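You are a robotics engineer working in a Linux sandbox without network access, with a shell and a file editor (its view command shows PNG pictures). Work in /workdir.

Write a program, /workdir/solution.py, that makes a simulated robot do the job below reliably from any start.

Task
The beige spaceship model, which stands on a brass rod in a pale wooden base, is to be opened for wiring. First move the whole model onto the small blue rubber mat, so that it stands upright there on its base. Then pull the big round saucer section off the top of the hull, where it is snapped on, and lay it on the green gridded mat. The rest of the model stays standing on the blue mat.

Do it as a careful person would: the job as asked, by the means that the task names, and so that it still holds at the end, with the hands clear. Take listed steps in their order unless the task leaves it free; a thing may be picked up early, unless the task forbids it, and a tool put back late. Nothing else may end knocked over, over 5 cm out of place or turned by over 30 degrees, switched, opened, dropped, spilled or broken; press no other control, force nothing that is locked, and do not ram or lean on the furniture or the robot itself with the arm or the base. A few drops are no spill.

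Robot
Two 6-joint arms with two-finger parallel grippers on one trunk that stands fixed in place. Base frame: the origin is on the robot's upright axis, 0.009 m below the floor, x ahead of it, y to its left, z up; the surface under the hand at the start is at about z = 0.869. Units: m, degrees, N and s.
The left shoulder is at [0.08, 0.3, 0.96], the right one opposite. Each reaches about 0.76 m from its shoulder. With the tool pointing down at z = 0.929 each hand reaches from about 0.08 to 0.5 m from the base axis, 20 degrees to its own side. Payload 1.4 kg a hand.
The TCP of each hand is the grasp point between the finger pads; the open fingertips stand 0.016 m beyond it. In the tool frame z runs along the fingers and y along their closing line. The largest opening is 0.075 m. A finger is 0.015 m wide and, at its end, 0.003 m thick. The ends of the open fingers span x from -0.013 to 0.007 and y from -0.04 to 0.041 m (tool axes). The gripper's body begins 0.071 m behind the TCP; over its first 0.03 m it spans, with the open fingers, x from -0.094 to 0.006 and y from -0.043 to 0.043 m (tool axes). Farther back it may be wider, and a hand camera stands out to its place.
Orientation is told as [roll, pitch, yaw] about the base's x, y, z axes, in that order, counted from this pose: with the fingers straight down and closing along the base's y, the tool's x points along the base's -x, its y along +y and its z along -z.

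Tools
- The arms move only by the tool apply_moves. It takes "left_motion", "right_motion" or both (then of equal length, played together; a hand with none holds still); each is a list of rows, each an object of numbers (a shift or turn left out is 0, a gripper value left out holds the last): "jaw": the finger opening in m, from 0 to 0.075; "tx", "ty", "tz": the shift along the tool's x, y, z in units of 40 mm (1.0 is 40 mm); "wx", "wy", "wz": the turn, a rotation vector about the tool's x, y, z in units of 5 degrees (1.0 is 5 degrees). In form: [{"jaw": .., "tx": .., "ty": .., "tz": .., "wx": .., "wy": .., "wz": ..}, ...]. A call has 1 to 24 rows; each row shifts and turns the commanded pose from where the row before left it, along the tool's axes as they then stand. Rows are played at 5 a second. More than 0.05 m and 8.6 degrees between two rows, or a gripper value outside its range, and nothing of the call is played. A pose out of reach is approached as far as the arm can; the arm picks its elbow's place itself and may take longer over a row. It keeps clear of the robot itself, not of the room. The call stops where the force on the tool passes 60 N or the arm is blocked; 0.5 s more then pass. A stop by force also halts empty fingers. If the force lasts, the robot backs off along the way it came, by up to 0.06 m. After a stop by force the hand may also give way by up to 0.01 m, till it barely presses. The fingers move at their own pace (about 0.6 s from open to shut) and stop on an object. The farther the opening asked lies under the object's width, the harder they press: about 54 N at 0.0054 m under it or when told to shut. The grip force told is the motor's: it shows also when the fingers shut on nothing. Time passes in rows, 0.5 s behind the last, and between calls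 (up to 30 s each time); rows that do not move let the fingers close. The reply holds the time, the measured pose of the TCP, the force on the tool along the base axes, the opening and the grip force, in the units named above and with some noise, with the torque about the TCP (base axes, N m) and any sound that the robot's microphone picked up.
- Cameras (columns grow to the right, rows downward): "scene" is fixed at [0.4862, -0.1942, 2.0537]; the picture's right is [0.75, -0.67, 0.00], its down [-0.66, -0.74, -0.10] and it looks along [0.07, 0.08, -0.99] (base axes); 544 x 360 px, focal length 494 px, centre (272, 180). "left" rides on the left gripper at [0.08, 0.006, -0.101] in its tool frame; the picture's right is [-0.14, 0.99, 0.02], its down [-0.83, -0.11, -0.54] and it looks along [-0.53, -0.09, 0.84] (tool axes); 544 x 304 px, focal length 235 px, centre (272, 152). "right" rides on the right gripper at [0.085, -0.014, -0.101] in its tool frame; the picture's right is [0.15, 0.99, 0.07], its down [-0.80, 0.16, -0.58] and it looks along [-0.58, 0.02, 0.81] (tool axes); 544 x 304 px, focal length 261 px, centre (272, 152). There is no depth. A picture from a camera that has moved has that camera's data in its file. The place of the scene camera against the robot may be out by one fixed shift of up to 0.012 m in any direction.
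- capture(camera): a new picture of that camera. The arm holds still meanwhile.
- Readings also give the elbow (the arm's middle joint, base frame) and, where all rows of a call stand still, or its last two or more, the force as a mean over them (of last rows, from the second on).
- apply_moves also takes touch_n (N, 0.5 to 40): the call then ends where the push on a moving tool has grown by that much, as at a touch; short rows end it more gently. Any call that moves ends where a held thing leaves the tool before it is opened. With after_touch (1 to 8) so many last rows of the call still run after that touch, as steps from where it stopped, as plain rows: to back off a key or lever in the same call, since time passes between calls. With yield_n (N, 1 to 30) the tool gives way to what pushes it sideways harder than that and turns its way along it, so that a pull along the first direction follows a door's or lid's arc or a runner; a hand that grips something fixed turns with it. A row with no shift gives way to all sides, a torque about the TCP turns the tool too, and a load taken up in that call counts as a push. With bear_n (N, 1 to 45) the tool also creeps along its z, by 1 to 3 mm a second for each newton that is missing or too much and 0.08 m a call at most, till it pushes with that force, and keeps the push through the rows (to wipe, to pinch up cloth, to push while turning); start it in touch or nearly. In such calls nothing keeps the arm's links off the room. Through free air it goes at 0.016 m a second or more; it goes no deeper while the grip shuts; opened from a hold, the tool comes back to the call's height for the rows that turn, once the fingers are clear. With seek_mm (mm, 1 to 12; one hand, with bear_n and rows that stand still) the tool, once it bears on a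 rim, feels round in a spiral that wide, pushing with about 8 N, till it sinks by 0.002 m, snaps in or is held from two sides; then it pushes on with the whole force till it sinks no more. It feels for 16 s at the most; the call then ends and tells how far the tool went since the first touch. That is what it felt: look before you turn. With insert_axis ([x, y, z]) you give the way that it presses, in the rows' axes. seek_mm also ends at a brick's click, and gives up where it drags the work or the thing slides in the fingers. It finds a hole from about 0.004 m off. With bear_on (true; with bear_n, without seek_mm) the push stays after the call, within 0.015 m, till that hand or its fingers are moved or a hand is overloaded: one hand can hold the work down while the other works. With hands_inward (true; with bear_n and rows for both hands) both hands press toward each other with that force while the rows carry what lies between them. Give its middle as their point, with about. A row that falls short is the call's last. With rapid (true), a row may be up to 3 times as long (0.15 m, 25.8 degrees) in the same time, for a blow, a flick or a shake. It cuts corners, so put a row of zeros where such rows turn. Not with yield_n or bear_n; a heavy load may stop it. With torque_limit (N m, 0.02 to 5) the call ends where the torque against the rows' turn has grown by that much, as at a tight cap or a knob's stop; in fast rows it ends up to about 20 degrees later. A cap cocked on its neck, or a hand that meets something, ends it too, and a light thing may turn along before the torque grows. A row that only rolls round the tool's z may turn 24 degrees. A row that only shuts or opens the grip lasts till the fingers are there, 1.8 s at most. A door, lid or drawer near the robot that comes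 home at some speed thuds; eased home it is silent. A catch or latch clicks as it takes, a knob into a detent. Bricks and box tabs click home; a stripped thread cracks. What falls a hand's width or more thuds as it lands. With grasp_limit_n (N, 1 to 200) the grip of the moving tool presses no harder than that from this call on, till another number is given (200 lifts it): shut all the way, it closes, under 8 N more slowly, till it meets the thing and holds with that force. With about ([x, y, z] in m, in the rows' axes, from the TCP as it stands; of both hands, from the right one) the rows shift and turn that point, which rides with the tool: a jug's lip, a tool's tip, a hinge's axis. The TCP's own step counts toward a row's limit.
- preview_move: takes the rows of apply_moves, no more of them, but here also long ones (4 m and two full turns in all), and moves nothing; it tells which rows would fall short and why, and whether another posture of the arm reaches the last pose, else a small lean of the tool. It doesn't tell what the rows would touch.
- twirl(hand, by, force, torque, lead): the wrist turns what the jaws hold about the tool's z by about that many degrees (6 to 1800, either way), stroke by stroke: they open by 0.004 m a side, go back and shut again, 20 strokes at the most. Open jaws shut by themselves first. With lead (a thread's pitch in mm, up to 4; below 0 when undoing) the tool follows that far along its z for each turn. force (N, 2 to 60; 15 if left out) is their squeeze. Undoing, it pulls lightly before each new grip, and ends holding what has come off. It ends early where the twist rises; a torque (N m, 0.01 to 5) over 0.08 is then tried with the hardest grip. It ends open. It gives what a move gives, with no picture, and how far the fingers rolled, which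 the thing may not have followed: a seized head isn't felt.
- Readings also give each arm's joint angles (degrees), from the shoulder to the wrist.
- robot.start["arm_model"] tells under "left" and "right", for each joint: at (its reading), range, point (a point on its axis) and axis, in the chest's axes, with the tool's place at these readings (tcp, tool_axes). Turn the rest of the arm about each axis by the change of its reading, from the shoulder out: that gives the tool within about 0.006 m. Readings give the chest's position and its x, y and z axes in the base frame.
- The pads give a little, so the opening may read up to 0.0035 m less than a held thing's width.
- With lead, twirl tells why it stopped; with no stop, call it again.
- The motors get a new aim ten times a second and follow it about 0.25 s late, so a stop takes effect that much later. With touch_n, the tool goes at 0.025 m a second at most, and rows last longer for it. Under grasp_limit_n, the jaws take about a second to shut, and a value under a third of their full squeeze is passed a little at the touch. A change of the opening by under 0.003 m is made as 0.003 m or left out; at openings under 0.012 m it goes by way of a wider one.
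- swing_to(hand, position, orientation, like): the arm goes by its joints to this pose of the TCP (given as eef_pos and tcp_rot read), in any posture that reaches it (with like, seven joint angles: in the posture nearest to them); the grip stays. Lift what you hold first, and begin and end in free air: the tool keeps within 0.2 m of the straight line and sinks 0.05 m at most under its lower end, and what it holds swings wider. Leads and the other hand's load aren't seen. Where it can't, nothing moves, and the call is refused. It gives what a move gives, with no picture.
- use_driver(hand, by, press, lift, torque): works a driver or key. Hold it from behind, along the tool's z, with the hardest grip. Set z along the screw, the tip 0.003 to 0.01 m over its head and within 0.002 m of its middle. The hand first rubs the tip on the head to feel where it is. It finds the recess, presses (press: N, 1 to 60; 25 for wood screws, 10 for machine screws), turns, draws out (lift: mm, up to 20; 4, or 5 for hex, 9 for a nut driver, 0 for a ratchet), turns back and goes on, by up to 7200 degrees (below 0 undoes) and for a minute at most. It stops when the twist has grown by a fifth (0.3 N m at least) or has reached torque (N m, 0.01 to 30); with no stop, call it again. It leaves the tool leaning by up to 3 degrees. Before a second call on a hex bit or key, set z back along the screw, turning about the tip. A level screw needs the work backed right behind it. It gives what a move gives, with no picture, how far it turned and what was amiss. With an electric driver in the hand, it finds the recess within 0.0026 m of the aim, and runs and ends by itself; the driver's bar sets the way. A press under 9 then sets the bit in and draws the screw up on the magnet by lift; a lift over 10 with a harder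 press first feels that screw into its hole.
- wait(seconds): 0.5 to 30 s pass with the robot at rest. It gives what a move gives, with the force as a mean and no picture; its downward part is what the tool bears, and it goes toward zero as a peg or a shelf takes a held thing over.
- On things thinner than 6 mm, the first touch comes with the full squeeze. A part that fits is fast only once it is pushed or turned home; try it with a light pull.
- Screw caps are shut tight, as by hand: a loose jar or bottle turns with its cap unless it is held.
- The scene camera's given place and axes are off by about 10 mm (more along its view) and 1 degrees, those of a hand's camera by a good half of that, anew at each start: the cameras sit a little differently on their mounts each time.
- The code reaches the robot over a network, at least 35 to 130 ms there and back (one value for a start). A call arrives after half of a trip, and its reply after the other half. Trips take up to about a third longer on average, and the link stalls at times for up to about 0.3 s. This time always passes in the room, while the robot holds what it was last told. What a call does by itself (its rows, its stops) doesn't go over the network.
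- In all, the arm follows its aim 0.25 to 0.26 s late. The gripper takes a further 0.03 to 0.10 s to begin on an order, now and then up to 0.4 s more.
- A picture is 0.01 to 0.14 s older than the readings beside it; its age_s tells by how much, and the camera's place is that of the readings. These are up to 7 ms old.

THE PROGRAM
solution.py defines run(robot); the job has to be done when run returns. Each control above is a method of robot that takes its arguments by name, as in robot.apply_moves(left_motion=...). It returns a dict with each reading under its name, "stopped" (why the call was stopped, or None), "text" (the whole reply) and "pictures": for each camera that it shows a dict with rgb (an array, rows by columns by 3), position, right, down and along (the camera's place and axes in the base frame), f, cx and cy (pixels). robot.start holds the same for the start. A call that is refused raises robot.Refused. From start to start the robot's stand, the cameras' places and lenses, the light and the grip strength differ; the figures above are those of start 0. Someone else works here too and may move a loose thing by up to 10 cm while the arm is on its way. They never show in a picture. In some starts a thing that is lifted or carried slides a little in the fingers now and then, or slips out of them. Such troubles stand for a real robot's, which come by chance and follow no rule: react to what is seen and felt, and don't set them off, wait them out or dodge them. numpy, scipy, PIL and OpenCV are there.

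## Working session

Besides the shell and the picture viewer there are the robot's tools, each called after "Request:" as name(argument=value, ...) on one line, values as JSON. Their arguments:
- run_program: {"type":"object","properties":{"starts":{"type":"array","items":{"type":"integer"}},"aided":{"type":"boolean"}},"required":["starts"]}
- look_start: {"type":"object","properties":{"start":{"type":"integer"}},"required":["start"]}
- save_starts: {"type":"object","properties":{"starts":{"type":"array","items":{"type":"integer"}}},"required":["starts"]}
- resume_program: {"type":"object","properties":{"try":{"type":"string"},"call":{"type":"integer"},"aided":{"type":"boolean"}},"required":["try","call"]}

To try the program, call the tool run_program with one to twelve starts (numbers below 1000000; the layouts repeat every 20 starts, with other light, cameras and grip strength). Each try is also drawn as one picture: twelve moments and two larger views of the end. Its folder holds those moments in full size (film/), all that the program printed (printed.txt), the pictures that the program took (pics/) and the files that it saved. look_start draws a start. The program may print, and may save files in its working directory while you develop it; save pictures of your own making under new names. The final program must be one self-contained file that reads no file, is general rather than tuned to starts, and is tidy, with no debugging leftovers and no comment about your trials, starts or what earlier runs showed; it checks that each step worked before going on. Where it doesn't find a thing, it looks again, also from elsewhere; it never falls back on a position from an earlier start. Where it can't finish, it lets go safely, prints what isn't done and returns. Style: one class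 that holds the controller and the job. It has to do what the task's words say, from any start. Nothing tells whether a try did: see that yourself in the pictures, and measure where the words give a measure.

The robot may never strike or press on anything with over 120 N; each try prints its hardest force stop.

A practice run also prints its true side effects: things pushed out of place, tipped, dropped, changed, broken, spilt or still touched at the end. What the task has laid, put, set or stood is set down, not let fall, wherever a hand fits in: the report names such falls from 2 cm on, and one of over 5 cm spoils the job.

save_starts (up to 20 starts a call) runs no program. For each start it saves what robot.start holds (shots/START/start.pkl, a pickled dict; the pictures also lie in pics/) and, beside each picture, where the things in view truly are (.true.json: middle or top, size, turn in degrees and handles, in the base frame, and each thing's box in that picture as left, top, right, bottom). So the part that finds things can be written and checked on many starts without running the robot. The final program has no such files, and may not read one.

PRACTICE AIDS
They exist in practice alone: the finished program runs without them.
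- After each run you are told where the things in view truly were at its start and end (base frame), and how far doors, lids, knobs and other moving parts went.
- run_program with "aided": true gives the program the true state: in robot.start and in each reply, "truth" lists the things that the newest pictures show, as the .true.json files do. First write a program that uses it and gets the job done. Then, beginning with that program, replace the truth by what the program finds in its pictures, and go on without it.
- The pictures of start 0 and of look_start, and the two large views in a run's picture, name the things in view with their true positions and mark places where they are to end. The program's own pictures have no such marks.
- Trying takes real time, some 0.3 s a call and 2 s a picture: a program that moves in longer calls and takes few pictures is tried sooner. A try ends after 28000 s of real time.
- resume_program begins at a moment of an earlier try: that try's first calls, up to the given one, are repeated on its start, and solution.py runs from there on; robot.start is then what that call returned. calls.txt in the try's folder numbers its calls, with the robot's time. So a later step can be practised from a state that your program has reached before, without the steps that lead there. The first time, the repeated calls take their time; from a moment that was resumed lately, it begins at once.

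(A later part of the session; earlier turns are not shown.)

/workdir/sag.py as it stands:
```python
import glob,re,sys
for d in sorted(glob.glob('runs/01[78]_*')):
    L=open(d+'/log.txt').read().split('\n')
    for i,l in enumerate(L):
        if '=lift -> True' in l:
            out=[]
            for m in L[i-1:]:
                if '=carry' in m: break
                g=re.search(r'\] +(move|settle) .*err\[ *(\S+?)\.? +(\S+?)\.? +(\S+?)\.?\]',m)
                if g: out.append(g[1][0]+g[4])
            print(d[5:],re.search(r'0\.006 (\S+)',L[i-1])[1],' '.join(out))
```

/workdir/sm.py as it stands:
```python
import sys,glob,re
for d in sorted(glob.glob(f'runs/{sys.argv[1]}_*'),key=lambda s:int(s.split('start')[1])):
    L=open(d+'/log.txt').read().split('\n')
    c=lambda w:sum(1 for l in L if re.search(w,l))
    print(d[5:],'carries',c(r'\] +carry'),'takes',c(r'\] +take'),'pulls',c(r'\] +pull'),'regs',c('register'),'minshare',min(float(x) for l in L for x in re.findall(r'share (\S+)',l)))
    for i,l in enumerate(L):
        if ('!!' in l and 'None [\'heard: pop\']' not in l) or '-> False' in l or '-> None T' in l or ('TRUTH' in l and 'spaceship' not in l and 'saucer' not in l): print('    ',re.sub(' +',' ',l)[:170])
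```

Request:
run_program(starts=[25,26,35,27,28,29,30,31], aided=true)

```text
start 25: the program ran to its end; ended at 216 s after 142 calls; force stops 0; side effects: none; picture: runs/019_start25/film.png
truly, at the start (base frame, m): spaceship model middle [0.749, 0.19, 1.034], turned -88.0 degrees; soldering mat top [0.525, 0.31, 0.865], turned -82.0 degrees; silicone soldering mat middle [0.525, 0.31, 0.864], turned -88.0 degrees; green work mat middle [0.467, -0.062, 0.863], turned -88.0 degrees; barrel plug middle [0.7, -0.426, 0.867], turned -155.0 degrees; red lead middle [0.718, -0.204, 0.865]; black lead middle [0.714, -0.19, 0.865]; long crocodile clip middle [0.728, -0.235, 0.864], turned -138.0 degrees; blue led board middle [0.618, -0.571, 0.866], turned -71.0 degrees; red clip lead middle [0.785, -0.145, 0.863]; wiring note middle [0.734, -0.045, 0.862], its own corners [[0.631, 0.015, 0.862], [0.637, -0.114, 0.862], [0.837, -0.104, 0.862], [0.83, 0.025, 0.862]], 100% lying open; red led board middle [0.637, -0.667, 0.866], turned -88.0 degrees
truly, at the end (base frame, m): spaceship model middle [0.5, 0.34, 1.039], turned -58.0 degrees; strip of masking tape middle [0.446, 0.439, 1.21], turned -58.0 degrees; blue led board middle [0.618, -0.571, 0.866], turned -71.0 degrees; fine enamelled wire middle [0.486, 0.313, 1.044]; red led board middle [0.637, -0.667, 0.866], turned -88.0 degrees
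truly, parts that move: heat dial turns from 0 (shut) to 270 (open) degrees: 0 at the start, 0 to 0 on the way, 0 at the end; fine current knob turns from 0 (shut) to 300 (open) degrees: 0 at the start, 0 to 0 on the way, 0 at the end; current knob turns from 0 (shut) to 300 (open) degrees: 150 at the start, 150 to 150 on the way, 150 at the end; fine voltage knob turns from 0 (shut) to 300 (open) degrees: 0 at the start, 0 to 0 on the way, 0 at the end; voltage knob turns from 0 (shut) to 300 (open) degrees: 0 at the start, 0 to 0 on the way, 0 at the end; power button slides from 0 (shut) to 4 (open) mm: -0 at the start, -0 to -0 on the way, -0 at the end; earth terminal turns from 0 (shut) to 360 (open) degrees: 0 at the start, 0 to 0 on the way, 0 at the end; clamp lever turns from 0 (shut) to 42 (open) degrees: -0 at the start, -0 to -0 on the way, -0 at the end
Done.
time 215.9

start 26: the program ran to its end; ended at 222 s after 135 calls; force stops 0; side effects: none; picture: runs/019_start26/film.png
truly, at the start (base frame, m): spaceship model middle [0.716, 0.096, 1.033], turned -91.0 degrees; soldering mat top [0.497, 0.226, 0.863], turned -85.0 degrees; silicone soldering mat middle [0.497, 0.226, 0.862], turned -91.0 degrees; green work mat middle [0.422, -0.143, 0.861], turned -91.0 degrees; black lead middle [0.66, -0.29, 0.863]; red lead middle [0.662, -0.3, 0.863]; barrel plug middle [0.639, -0.517, 0.866], turned -156.0 degrees; wiring note middle [0.69, -0.138, 0.86], its own corners [[0.589, -0.073, 0.86], [0.59, -0.203, 0.86], [0.79, -0.202, 0.86], [0.789, -0.072, 0.86]], 100% lying open; red clip lead middle [0.735, -0.246, 0.861]; blue led board middle [0.575, -0.653, 0.865], turned -47.0 degrees; soft dusting brush middle [0.556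, 0.679, 0.864], turned -91.0 degrees; soldering iron cord middle [0.818, -0.302, 0.898]; soldering iron middle [0.842, -0.297, 1.008], turned -91.0 degrees; red paint brush middle [0.689, 0.644, 0.864], turned -94.0 degrees
truly, at the end (base frame, m): spaceship model middle [0.47, 0.252, 1.037], turned -50.0 degrees; fine yellow wire middle [0.421, 0.322, 1.116]; blue led board middle [0.575, -0.653, 0.865], turned -47.0 degrees; strip of masking tape middle [0.403, 0.344, 1.208], turned -50.0 degrees; barrel plug middle [0.639, -0.517, 0.866], turned -156.0 degrees; red led board middle [0.565, -0.755, 0.865], turned -91.0 degrees; saucer section middle [0.418, -0.151, 0.885], turned -41.0 degrees; green work mat middle [0.422, -0.143, 0.861], turned -91.0 degrees; soft dusting brush middle [0.556, 0.679, 0.864], turned -91.0 degrees
truly, parts that move: fine current knob turns from 0 (shut) to 300 (open) degrees: 0 at the start, 0 to 0 on the way, 0 at the end; current knob turns from 0 (shut) to 300 (open) degrees: 150 at the start, 150 to 150 on the way, 150 at the end; fine voltage knob turns from 0 (shut) to 300 (open) degrees: 0 at the start, 0 to 0 on the way, 0 at the end; voltage knob turns from 0 (shut) to 300 (open) degrees: 0 at the start, 0 to 0 on the way, 0 at the end; clamp lever turns from 0 (shut) to 42 (open) degrees: -0 at the start, -0 to -0 on the way, -0 at the end
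Done.
time 221.7

start 35: the program ran to its end; ended at 237 s after 147 calls; force stops 0; side effects: none; picture: runs/019_start35/film.png
truly, at the start (base frame, m): spaceship model middle [0.735, -0.141, 1.03], turned -87.0 degrees; soldering mat top [0.507, -0.028, 0.86], turned -81.0 degrees; green work mat middle [0.459, -0.401, 0.859], turned -87.0 degrees; soft dusting brush middle [0.572, 0.395, 0.861], turned -64.0 degrees; red paint brush middle [0.598, 0.421, 0.861], turned -63.0 degrees; silicone soldering mat middle [0.507, -0.028, 0.859], turned -87.0 degrees; wiring note middle [0.726, -0.376, 0.857], its own corners [[0.621, -0.319, 0.857], [0.631, -0.449, 0.857], [0.831, -0.434, 0.857], [0.821, -0.304, 0.857]], 100% lying open; sanding block middle [0.601, 0.589, 0.872], turned -87.0 degrees; fine enamelled wire middle [0.71, -0.157, 1.035]; black lead middle [0.707, -0.53, 0.861]; red lead middle [0.71, -0.541, 0.861]; wooden stirring stick middle [0.791, 0.306, 0.858], turned -72.0 degrees; ribbed paint test plate middle [0.761, 0.478, 0.86], turned -84.0 degrees; hull cover middle [0.711, 0.585, 0.862], turned -87.0 degrees; long crocodile clip middle [0.725, -0.59, 0.86], turned -127.0 degrees; long clip jaw middle [0.717, -0.601, 0.864], turned to -0.0 degrees (shut 0.0, open 22.0)
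truly, at the end (base frame, m): spaceship model middle [0.479, -0.003, 1.034], turned -47.0 degrees; saucer section middle [0.456, -0.413, 0.883], turned -74.0 degrees; green work mat middle [0.459, -0.401, 0.859], turned -87.0 degrees; sanding block middle [0.601, 0.589, 0.872], turned -87.0 degrees; soft dusting brush middle [0.572, 0.395, 0.861], turned -64.0 degrees; red paint brush middle [0.598, 0.421, 0.861], turned -63.0 degrees
truly, parts that move: long clip jaw turns from 0 (shut) to 22 (open) degrees: -0 at the start, -0 to -0 on the way, -0 at the end; fine current knob turns from 0 (shut) to 300 (open) degrees: 0 at the start, 0 to 0 on the way, 0 at the end; current knob turns from 0 (shut) to 300 (open) degrees: 150 at the start, 150 to 150 on the way, 150 at the end; fine voltage knob turns from 0 (shut) to 300 (open) degrees: 0 at the start, 0 to 0 on the way, 0 at the end; voltage knob turns from 0 (shut) to 300 (open) degrees: 0 at the start, 0 to 0 on the way, 0 at the end; power button slides from 0 (shut) to 4 (open) mm: -0 at the start, -0 to -0 on the way, -0 at the end; clamp lever turns from 0 (shut) to 42 (open) degrees: -0 at the start, -0 to -0 on the way, -0 at the end
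Done.
time 237.4

start 27: the program ran to its end; ended at 260 s after 171 calls; force stops 0; side effects: none; picture: runs/019_start27/film.png
truly, at the start (base frame, m): spaceship model middle [0.749, -0.131, 1.028], turned -86.0 degrees; soldering mat top [0.521, -0.02, 0.859], turned -80.0 degrees; green work mat middle [0.477, -0.394, 0.857], turned -86.0 degrees; soft dusting brush middle [0.587, 0.397, 0.859], turned -116.0 degrees; red paint brush middle [0.669, 0.411, 0.859], turned -92.0 degrees; silicone soldering mat middle [0.521, -0.02, 0.858], turned -86.0 degrees; wiring note middle [0.743, -0.367, 0.856], its own corners [[0.637, -0.311, 0.856], [0.649, -0.44, 0.856], [0.848, -0.423, 0.856], [0.837, -0.293, 0.856]], 100% lying open; sanding block middle [0.608, 0.597, 0.87], turned -86.0 degrees; ribbed paint test plate middle [0.763, 0.441, 0.858], turned -128.0 degrees; black lead middle [0.725, -0.521, 0.859]; red lead middle [0.729, -0.531, 0.859]; red clip lead middle [0.793, -0.462, 0.857]; hull cover middle [0.718, 0.595, 0.86], turned -86.0 degrees; long crocodile clip middle [0.761, -0.564, 0.858], turned -89.0 degrees; wooden stirring stick middle [0.84, 0.374, 0.856], turned -21.0 degrees
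truly, at the end (base frame, m): spaceship model middle [0.488, 0.004, 1.033], turned -42.0 degrees; saucer section middle [0.47, -0.399, 0.881], turned -77.0 degrees; green work mat middle [0.477, -0.394, 0.857], turned -86.0 degrees; soft dusting brush middle [0.587, 0.397, 0.859], turned -116.0 degrees; sanding block middle [0.608, 0.597, 0.87], turned -86.0 degrees
truly, parts that move: current knob turns from 0 (shut) to 300 (open) degrees: 150 at the start, 150 to 150 on the way, 150 at the end; fine voltage knob turns from 0 (shut) to 300 (open) degrees: 0 at the start, 0 to 0 on the way, 0 at the end; fine current knob turns from 0 (shut) to 300 (open) degrees: 0 at the start, 0 to 0 on the way, 0 at the end; power button slides from 0 (shut) to 4 (open) mm: -0 at the start, -0 to -0 on the way, -0 at the end; voltage knob turns from 0 (shut) to 300 (open) degrees: 0 at the start, 0 to 0 on the way, 0 at the end; clamp lever turns from 0 (shut) to 42 (open) degrees: -0 at the start, -0 to -0 on the way, -0 at the end
Done.
time 260.1

start 28: the program ran to its end; ended at 222 s after 136 calls; force stops 0; side effects: none; picture: runs/019_start28/film.png
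truly, at the start (base frame, m): spaceship model middle [0.731, -0.108, 1.038], turned -92.0 degrees; soldering mat top [0.515, 0.027, 0.868], turned -86.0 degrees; green work mat middle [0.431, -0.34, 0.867], turned -92.0 degrees; soft dusting brush middle [0.615, 0.449, 0.869], turned -84.0 degrees; silicone soldering mat middle [0.515, 0.027, 0.867], turned -92.0 degrees; wiring note middle [0.699, -0.341, 0.865], its own corners [[0.6, -0.274, 0.865], [0.598, -0.404, 0.865], [0.798, -0.408, 0.865], [0.8, -0.278, 0.865]], 100% lying open; black lead middle [0.665, -0.493, 0.868]; red lead middle [0.671, -0.5, 0.868]; sanding block middle [0.667, 0.632, 0.88], turned -92.0 degrees
truly, at the end (base frame, m): spaceship model middle [0.488, 0.055, 1.042], turned -51.0 degrees; saucer section middle [0.413, -0.403, 0.891], turned -53.0 degrees; green work mat middle [0.431, -0.34, 0.867], turned -92.0 degrees; fine yellow wire middle [0.44, 0.125, 1.121]; strip of masking tape middle [0.423, 0.148, 1.213], turned -51.0 degrees
truly, parts that move: clamp lever turns from 0 (shut) to 42 (open) degrees: -0 at the start, -0 to -0 on the way, -0 at the end; fine current knob turns from 0 (shut) to 300 (open) degrees: 0 at the start, 0 to 0 on the way, 0 at the end; current knob turns from 0 (shut) to 300 (open) degrees: 150 at the start, 150 to 150 on the way, 150 at the end; fine voltage knob turns from 0 (shut) to 300 (open) degrees: 0 at the start, 0 to 0 on the way, 0 at the end; voltage knob turns from 0 (shut) to 300 (open) degrees: 0 at the start, 0 to 0 on the way, 0 at the end
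Done.
time 222.1

start 29: the program ran to its end; ended at 200 s after 130 calls; force stops 0; side effects: none; picture: runs/019_start29/film.png
truly, at the start (base frame, m): spaceship model middle [0.707, 0.184, 1.024], turned -89.0 degrees; soldering mat top [0.484, 0.306, 0.855], turned -83.0 degrees; silicone soldering mat middle [0.484, 0.306, 0.854], turned -89.0 degrees; green work mat middle [0.421, -0.066, 0.853], turned -89.0 degrees; black lead middle [0.661, -0.212, 0.856]; barrel plug middle [0.65, -0.432, 0.857], turned -154.0 degrees; red lead middle [0.67, -0.212, 0.855]; blue led board middle [0.519, -0.591, 0.857], turned -38.0 degrees; wiring note middle [0.689, -0.051, 0.852], its own corners [[0.586, 0.01, 0.852], [0.591, -0.12, 0.852], [0.791, -0.112, 0.852], [0.786, 0.018, 0.852]], 100% lying open; red led board middle [0.584, -0.672, 0.857], turned -89.0 degrees; soldering iron cord middle [0.819, -0.209, 0.89]; strip of masking tape middle [0.712, 0.297, 1.195], turned -89.0 degrees
truly, at the end (base frame, m): spaceship model middle [0.457, 0.329, 1.029], turned -48.0 degrees; fine enamelled wire middle [0.448, 0.301, 1.034]; deflector dish middle [0.562, 0.223, 1.178], turned -48.0 degrees; saucer section middle [0.422, -0.072, 0.877], turned -31.0 degrees; blue led board middle [0.519, -0.591, 0.857], turned -38.0 degrees; strip of masking tape middle [0.387, 0.419, 1.2], turned -48.0 degrees; green work mat middle [0.421, -0.066, 0.853], turned -89.0 degrees; silicone soldering mat middle [0.484, 0.306, 0.854], turned -89.0 degrees; red led board middle [0.584, -0.672, 0.857], turned -89.0 degrees
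truly, parts that move: heat dial turns from 0 (shut) to 270 (open) degrees: 0 at the start, 0 to 0 on the way, 0 at the end; fine current knob turns from 0 (shut) to 300 (open) degrees: 0 at the start, 0 to 0 on the way, 0 at the end; current knob turns from 0 (shut) to 300 (open) degrees: 150 at the start, 150 to 150 on the way, 150 at the end; fine voltage knob turns from 0 (shut) to 300 (open) degrees: 0 at the start, 0 to 0 on the way, 0 at the end; voltage knob turns from 0 (shut) to 300 (open) degrees: 0 at the start, 0 to 0 on the way, 0 at the end; clamp lever turns from 0 (shut) to 42 (open) degrees: -0 at the start, -0 to -0 on the way, -0 at the end
Done.
time 199.7

start 30: the program ran to its end; ended at 222 s after 135 calls; force stops 0; side effects: none; picture: runs/019_start30/film.png
truly, at the start (base frame, m): spaceship model middle [0.718, -0.039, 1.028], turned -88.0 degrees; soldering mat top [0.494, 0.082, 0.858], turned -82.0 degrees; green work mat middle [0.434, -0.29, 0.857], turned -88.0 degrees; silicone soldering mat middle [0.494, 0.082, 0.858], turned -88.0 degrees; soft dusting brush middle [0.555, 0.521, 0.859], turned -52.0 degrees; wiring note middle [0.701, -0.273, 0.856], its own corners [[0.598, -0.213, 0.856], [0.604, -0.343, 0.856], [0.804, -0.334, 0.856], [0.798, -0.204, 0.856]], 100% lying open; black lead middle [0.677, -0.427, 0.859]; red lead middle [0.68, -0.437, 0.859]; long crocodile clip middle [0.708, -0.437, 0.857], turned -113.0 degrees; red paint brush middle [0.648, 0.563, 0.859], turned -96.0 degrees; red clip lead middle [0.776, -0.367, 0.858]; sanding block middle [0.606, 0.695, 0.87], turned -88.0 degrees
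truly, at the end (base frame, m): spaceship model middle [0.471, 0.109, 1.033], turned -48.0 degrees; saucer section middle [0.417, -0.297, 0.881], turned -67.0 degrees; green work mat middle [0.434, -0.29, 0.857], turned -88.0 degrees; strip of masking tape middle [0.401, 0.198, 1.203], turned -48.0 degrees; blue led board middle [0.558, -0.81, 0.86], turned -74.0 degrees
truly, parts that move: fine current knob turns from 0 (shut) to 300 (open) degrees: 0 at the start, 0 to 0 on the way, 0 at the end; current knob turns from 0 (shut) to 300 (open) degrees: 150 at the start, 150 to 150 on the way, 150 at the end; fine voltage knob turns from 0 (shut) to 300 (open) degrees: 0 at the start, 0 to 0 on the way, 0 at the end; voltage knob turns from 0 (shut) to 300 (open) degrees: 0 at the start, 0 to 0 on the way, 0 at the end; power button slides from 0 (shut) to 4 (open) mm: -0 at the start, -0 to -0 on the way, -0 at the end; clamp lever turns from 0 (shut) to 42 (open) degrees: -0 at the start, -0 to -0 on the way, -0 at the end
Done.
time 222.4

start 31: the program ran to its end; ended at 227 s after 137 calls; force stops 0; side effects: none; picture: runs/019_start31/film.png
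truly, at the start (base frame, m): spaceship model middle [0.752, -0.1, 1.025], turned -96.0 degrees; soldering mat top [0.546, 0.049, 0.855], turned -90.0 degrees; green work mat middle [0.437, -0.311, 0.854], turned -96.0 degrees; silicone soldering mat middle [0.546, 0.049, 0.854], turned -96.0 degrees; soft dusting brush middle [0.659, 0.45, 0.856], turned -61.0 degrees; wiring note middle [0.704, -0.331, 0.852], its own corners [[0.61, -0.257, 0.852], [0.598, -0.387, 0.852], [0.797, -0.405, 0.852], [0.809, -0.275, 0.852]], 100% lying open; black lead middle [0.665, -0.474, 0.855]; red lead middle [0.667, -0.488, 0.855]; red clip lead middle [0.736, -0.448, 0.853]; red paint brush middle [0.738, 0.447, 0.856], turned -44.0 degrees
truly, at the end (base frame, m): spaceship model middle [0.524, 0.081, 1.029], turned -56.0 degrees; saucer section middle [0.434, -0.322, 0.878], turned -61.0 degrees; green work mat middle [0.437, -0.311, 0.854], turned -96.0 degrees; strip of masking tape middle [0.467, 0.179, 1.2], turned -56.0 degrees; barrel plug middle [0.616, -0.704, 0.858], turned -162.0 degrees
truly, parts that move: fine current knob turns from 0 (shut) to 300 (open) degrees: 0 at the start, 0 to 0 on the way, 0 at the end; current knob turns from 0 (shut) to 300 (open) degrees: 150 at the start, 150 to 150 on the way, 150 at the end; fine voltage knob turns from 0 (shut) to 300 (open) degrees: 0 at the start, 0 to 0 on the way, 0 at the end; voltage knob turns from 0 (shut) to 300 (open) degrees: 0 at the start, 0 to 0 on the way, 0 at the end; clamp lever turns from 0 (shut) to 42 (open) degrees: -0 at the start, -0 to -0 on the way, -0 at the end
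Done.
time 226.6
```

```bash
cd /workdir && python3 sm.py 019; sed -i "s/01\[78\]_/'+sys.argv[1]+'_/" sag.py; python3 sag.py 019; cat offm.txt; for s in 28; do echo == $s; sed -n '/heard: pop/,$p' runs/019_start$s/log.txt | grep -vE "bear|left" | sed 's/  */ /g' | cut -c1-170 | head -50; done
```

```text
019_start25 carries 1 takes 3 pulls 1 regs 17 minshare 0.15
019_start26 carries 1 takes 3 pulls 1 regs 15 minshare 0.18
019_start27 carries 2 takes 4 pulls 1 regs 21 minshare 0.23
019_start28 carries 1 takes 3 pulls 1 regs 16 minshare 0.28
     [126] move right H[ 0.292 -0.321 0.922]az-6 dip22.0 0.012 -> False err[ 4. -2. 4.][-0.2 -0.3 -0.3] F[ 1.5 0.9 -2.1] w0.0616 g0.7
019_start29 carries 1 takes 3 pulls 1 regs 15 minshare 0.13
     [129] travel left [-90. -45. 145. 10. 90. 0.] -> False err[ 1. -1. 9.][-0.2 -0.9 0.2] F[ 3.6 -0.8 1. ] w0.0746 g0.0
     [129] travel left [-90. -45. 165. -20. 90. 0.] -> False err[ 1. -1. 9.][-0.2 -0.9 0.2] F[ 3.6 -0.8 1. ] w0.0746 g0.0
     [129] travel left [-90. -40. 115. 35. 90. 0.] -> False err[ 1. -1. 9.][-0.2 -0.9 0.2] F[ 3.6 -0.8 1. ] w0.0746 g0.0
019_start30 carries 1 takes 3 pulls 1 regs 14 minshare 0.13
019_start31 carries 1 takes 3 pulls 1 regs 15 minshare 0.16
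019_start35 carries 1 takes 3 pulls 1 regs 17 minshare 0.14
     [ 7] see_mat green scene ns -> False None
     [ 15] see_mat green scene ns -> False None
     [ 17] see_mat green scene ns -> False None
0 model  ---   ---  rr 40 rr 40 rr 40 rr 40 rr 40  --- 
0 blue  rr 40 rr 40 rr 40 rr 40 rr 40 rr 40 rr 40 rr 40
0 green rr 40 rr 40 rr 40 rr 40 rr 40 rr 40 rr 40 rr 40
5 model  ---   ---  lr 30 lr 30 lr 30 lr 30 lr 30  --- 
5 blue  lr  0 lr-10 lr  0 lr 30 lr 40 lr 40 lr 40 lr 30
5 green lr 30 lr 30 lr 30 lr 30 lr 30 lr 30 lr 30 lr 30
6 model  ---   ---  lr 40 lr 40 lr 40 lr 40 rr 40  --- 
6 blue  lr 30 lr 30 lr 30 lr 40 lr 40 lr 40 lr 40 lr 40
6 green lr 40 lr 40 lr 40 lr 40 lr 40 lr 40 lr 40 lr 40
15 model  ---   ---  rr 40 rr 40 rr 40 rr 40 rr 40  --- 
15 blue  rr 40 rr 40 rr 40 rr 40 rr 30 rr 30 rr 40 rr 40
15 green rr 40 rr 40 rr 40 rr 40 rr 40 rr 40 rr 40 rr 40
18 model  ---   ---   ---  rr 40 rr 40 rr 40 rr 40  --- 
18 blue  rr 40 rr 40 rr 40 rr 40 rr 40 rr 40 rr 40 rr 40
18 green rr 40 rr 40 rr 40 rr 40 rr 40 rr 40 rr 40 rr 40
== 28
[112] !! None ['heard: pop']
[113] TRUTH moved saucer section [0.589, -0.073, 1.301] [0.568, -0.086, 1.283] yaw -51.0 tilt 1 [1.251, 1.315]
[113] move right H[ 0.511 -0.121 1.288]az28 dip0.1 0.020 1.000 -> True err[ 5. 2. -5.][0.2 0.4 0. ] F[-1.7 0.4 -3.1] w0.0295 g21.5
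[113] settle right 0.012 -> True err[ 5. 2. -5.][0.2 0.4 0. ] F[-1.7 0.4 -3.1] w0.0295 g21.5
[114] TRUTH moved saucer section [0.568, -0.086, 1.283] [0.496, -0.125, 1.297] yaw -51.0 tilt 1 [1.265, 1.33]
[114] move right H[ 0.441 -0.158 1.288]az28 dip0.1 0.020 1.000 -> True err[4. 1. 7.][ 0.4 -0.8 -0. ] F[2.8 0.3 1.5] w0.0295 g21.2
[114] settle right 0.012 -> True err[4. 1. 7.][ 0.4 -0.8 -0. ] F[2.8 0.3 1.5] w0.0295 g21.2
[115] =pull -> True 
[115] lay right H[-0.01 -0.063 0.001]az80 dip0.0 H[ 0.371 -0.36 0.922]az13 dip22.0
[116] see_mat green scene ns -> True [ 0.369 -0.443 121.604 1.006]
[117] TRUTH moved saucer section [0.496, -0.125, 1.297] [0.361, -0.447, 1.261] yaw -85.0 tilt 1 [1.228, 1.294]
[117] move right H[ 0.306 -0.437 1.253]az-6 dip0.1 0.018 None -> True err[ 0. -0. 4.][-0.3 -0.1 -0.1] F[-0.1 1.5 -0.9] w0.0295 g21.5
[118] TRUTH moved saucer section [0.361, -0.447, 1.261] [0.358, -0.451, 0.967] yaw -87.0 tilt 21 [0.89, 1.044]
[118] move right H[ 0.306 -0.437 0.983]az-6 dip22.0 0.018 None -> True err[-0. -5. 5.][ 0. -0.2 -0.5] F[-0.9 -1.6 1.1] w0.0295 g21.6
[119] settle right 0.004 -> True err[-0. -1. -1.][ 0.2 -0.1 -0.1] F[-1.4 -1.6 0.2] w0.0295 g21.8
[120] fit T[ 0.356 -0.446 0.966][-21.1 4.1 -90.7] share 0.86 moved[-8. 1. 8.][ 0.2 -0.5 -4.1] 
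[120] see_mat green scene ns -> True [ 0.429 -0.34 87.432 1.006]
[121] TRUTH moved saucer section [0.358, -0.446, 0.961] [0.431, -0.336, 0.959] yaw -86.0 tilt 22 [0.881, 1.037]
[121] move right H[ 0.379 -0.33 0.983]az-6 dip22.0 0.012 -> True err[-1. 2. -2.][-0.2 0.2 0.1] F[-1.4 -1.3 0.4] w0.0295 g20.7
[121] settle right 0.004 -> True err[-1. 2. -2.][-0.2 0.2 0.1] F[-1.4 -1.3 0.4] w0.0295 g20.7
[122] fit T[ 0.43 -0.337 0.96 ][-21.7 2.7 -91. ] share 0.85 moved[-6. 1. 3.][-0.9 -0.3 -4.6] 
[122] see_mat green scene ns -> True [ 0.429 -0.34 87.432 1.006]
[123] TRUTH moved saucer section [0.431, -0.336, 0.959] [0.434, -0.336, 0.907] yaw -86.0 tilt 20 [0.832, 0.982]
[123] move right H[ 0.379 -0.33 0.922]az-6 dip22.0 0.005 0.000 -> True err[ 1. -1. 6.][-0.4 -1. 0.1] F[-0.9 0.5 2.8] w0.0295 g20.9
[124] set_jaw right 0.040 24 -> True err[ 0. -0. 3.][-0.2 -0.4 0.1] F[-0.3 0.3 1.6] w0.0396 g0.2
[125] TRUTH moved saucer section [0.432, -0.336, 0.902] [0.426, -0.339, 0.894] yaw -86.0 tilt 13 [0.828, 0.959]
[125] set_jaw right 0.062 24 -> True err[-2. -0. -3.][0.1 0.5 0. ] F[ 0.9 0.9 -1.4] w0.0616 g1.1
[126] TRUTH moved saucer section [0.426, -0.339, 0.894] [0.415, -0.34, 0.896] yaw -87.0 tilt 14 [0.829, 0.964]
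[126] move right H[ 0.292 -0.321 0.922]az-6 dip22.0 0.012 -> False err[ 4. -2. 4.][-0.2 -0.3 -0.3] F[ 1.5 0.9 -2.1] w0.0616 g0.7
[127] TRUTH moved saucer section [0.415, -0.34, 0.896] [0.41, -0.339, 0.934] yaw -89.0 tilt 36 [0.836, 1.032]
[127] move right H[ 0.36 -0.328 1.002]az-6 dip22.0 -> True err[-3. 0. -7.][ 0.4 1. -0.1] F[-2.4 4.4 -3.8] w0.0617 g0.8
[128] set_jaw right 0.075 -> True err[-4. 0. -9.][ 0.6 1.4 -0. ] F[1.5 0.7 0.4] w0.0747 g0.8
[128] =lay -> None 
[132] =let_go -> None 
[132] =open_model -> None 
[132] survey (model,saucer,blue mat,green mat)
[133] fit T[0.532 0.017 0.861][ -0.3 -0. -51.2] share 0.64 moved[-2. 1. -4.][-0.2 0.2 0.8] vs true [ 5. 2. -8.] yaw -51.0 tilt 0 foot [0.87, 1.215]
[133] search T[0.531 0.017 0.859][ -0.4 0. -51.1] share 0.65
[133] see_model scene ns -> True T[0.531 0.017 0.859][ 0. 0. -51.1] bench 0.8649 vs true [ 4. 1. -11.] yaw -51.0 tilt 0 foot [0.87, 1.215]
[133] fit T[ 0.596 -0.076 1.228][ 2. 3.6 -51.1] share 0.28 moved[-6. -5. 1.][ 4.1 0.7 -0. ] 
[133] fit T[ 0.411 -0.36 0.896][-0.3 31.5 -2.8] share 0.90 moved[-29. -24. 3.][ 0.5 31.5 -2.7] 
[133] see_saucer scene ns -> True T[ 0.411 -0.36 0.896][-0.3 31.5 -2.8]
[133] see_mat blue scene ns -> True [ 0.517 0.027 87.415 0.991]
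[133] see_mat green scene ns -> True [ 0.429 -0.34 87.432 1.006]
[133] =survey -> None 
[133] park right
[134] TRUTH moved saucer section [0.408, -0.338, 0.929] [0.413, -0.403, 0.891] yaw -53.0 tilt 8 [0.845, 0.937]
[134] travel right [-50. -40. 115. 35. 90. 0.] -> True err[-0. -0. -3.][ 0.3 -0.3 0. ] F[ 0.9 0.8 -3. ] w0.0747 g0.2
[134] =park -> True 
[136] =park -> True Traceback (most recent call last):
  File "/workdir/sag.py", line 11, in <module>
    print(d[5:],re.search(r'0\.006 (\S+)',L[i-1])[1],' '.join(out))
                ~~~~~~~~~~~~~~~~~~~~~~~~~~~~~~~~~^^^
TypeError: 'NoneType' object is not subscriptable
```

```bash
cd /workdir && for f in runs/01[4-9]_*/log.txt; do sed -n '1,/\] *carry/p' $f | grep -c "TRUTH moved"; done | tr '\n' ' '; sed -i 's/print(d\[5:\],re.search.*\[1\],/print(d[5:],/; s/L\[i-1:\]/L[i-3:]/' sag.py; python3 sag.py 019; ls runs/019_start28/pics | tail -10; python3 -c "
import cv2,numpy as np,glob
f=sorted(glob.glob('runs/019_start28/pics/*_scene.png'))[-4:]
ims=[cv2.imread(x) for x in f]
cv2.imwrite('v/m.png',cv2.resize(np.vstack([np.hstack(ims[:2]),np.hstack(ims[2:])]),None,fx=1.2,fy=1.2))"
```

```text
0 0 0 0 0 0 0 0 0 0 0 0 0 0 0 0 0 0 0 0 0 0 0 0 0 0 0 0 0 0 0 0 0 0 0 0 019_start25 m7 s10 m4 s4 m3 s3 m4 s3 m2 s2 m3 s3 m6 s1 m9 s2
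019_start26 m1 s1 m-3 s1 m3 s3 m1 s1 m3 s3 m5 s2 m1 s1 m8 s1
019_start27 m14 s9 m-1 s-1 m0 s0 m31 s28
019_start27 m-4 s-4 m15 s8 m-2 s-2 m-4 s-4 m11 s3
019_start28 m6 s2 m-5 s-2 m-1 s-1 m-0 s-0 m3 s3 m1 s1 m1 s1 m16 s1
019_start29 m-7 s-7 m12 s7 m-4 s-4 m-3 s-3 m-1 s-1 m-1 s-1 m4 s4 m8 s1
019_start30 m14 s8 m-12 s-1 m-1 s-1 m-1 s-1 m1 s1 m-0 s-0 m3 s3 m14 s-1
019_start31 m8 s5 m-7 s-2 m-0 s-0 m1 s1 m0 s0 m1 s1 m1 s1 m16 s1
019_start35 m19 s12 m-2 s-2 m-2 s-2 m-1 s-1 m-1 s-1 m0 s0 m1 s1 m15 s2
110_right.json
110_right.png
132_scene.json
132_scene.png
137_scene.json
137_scene.png
139_scene.json
139_scene.png
151_scene.json
151_scene.png
```

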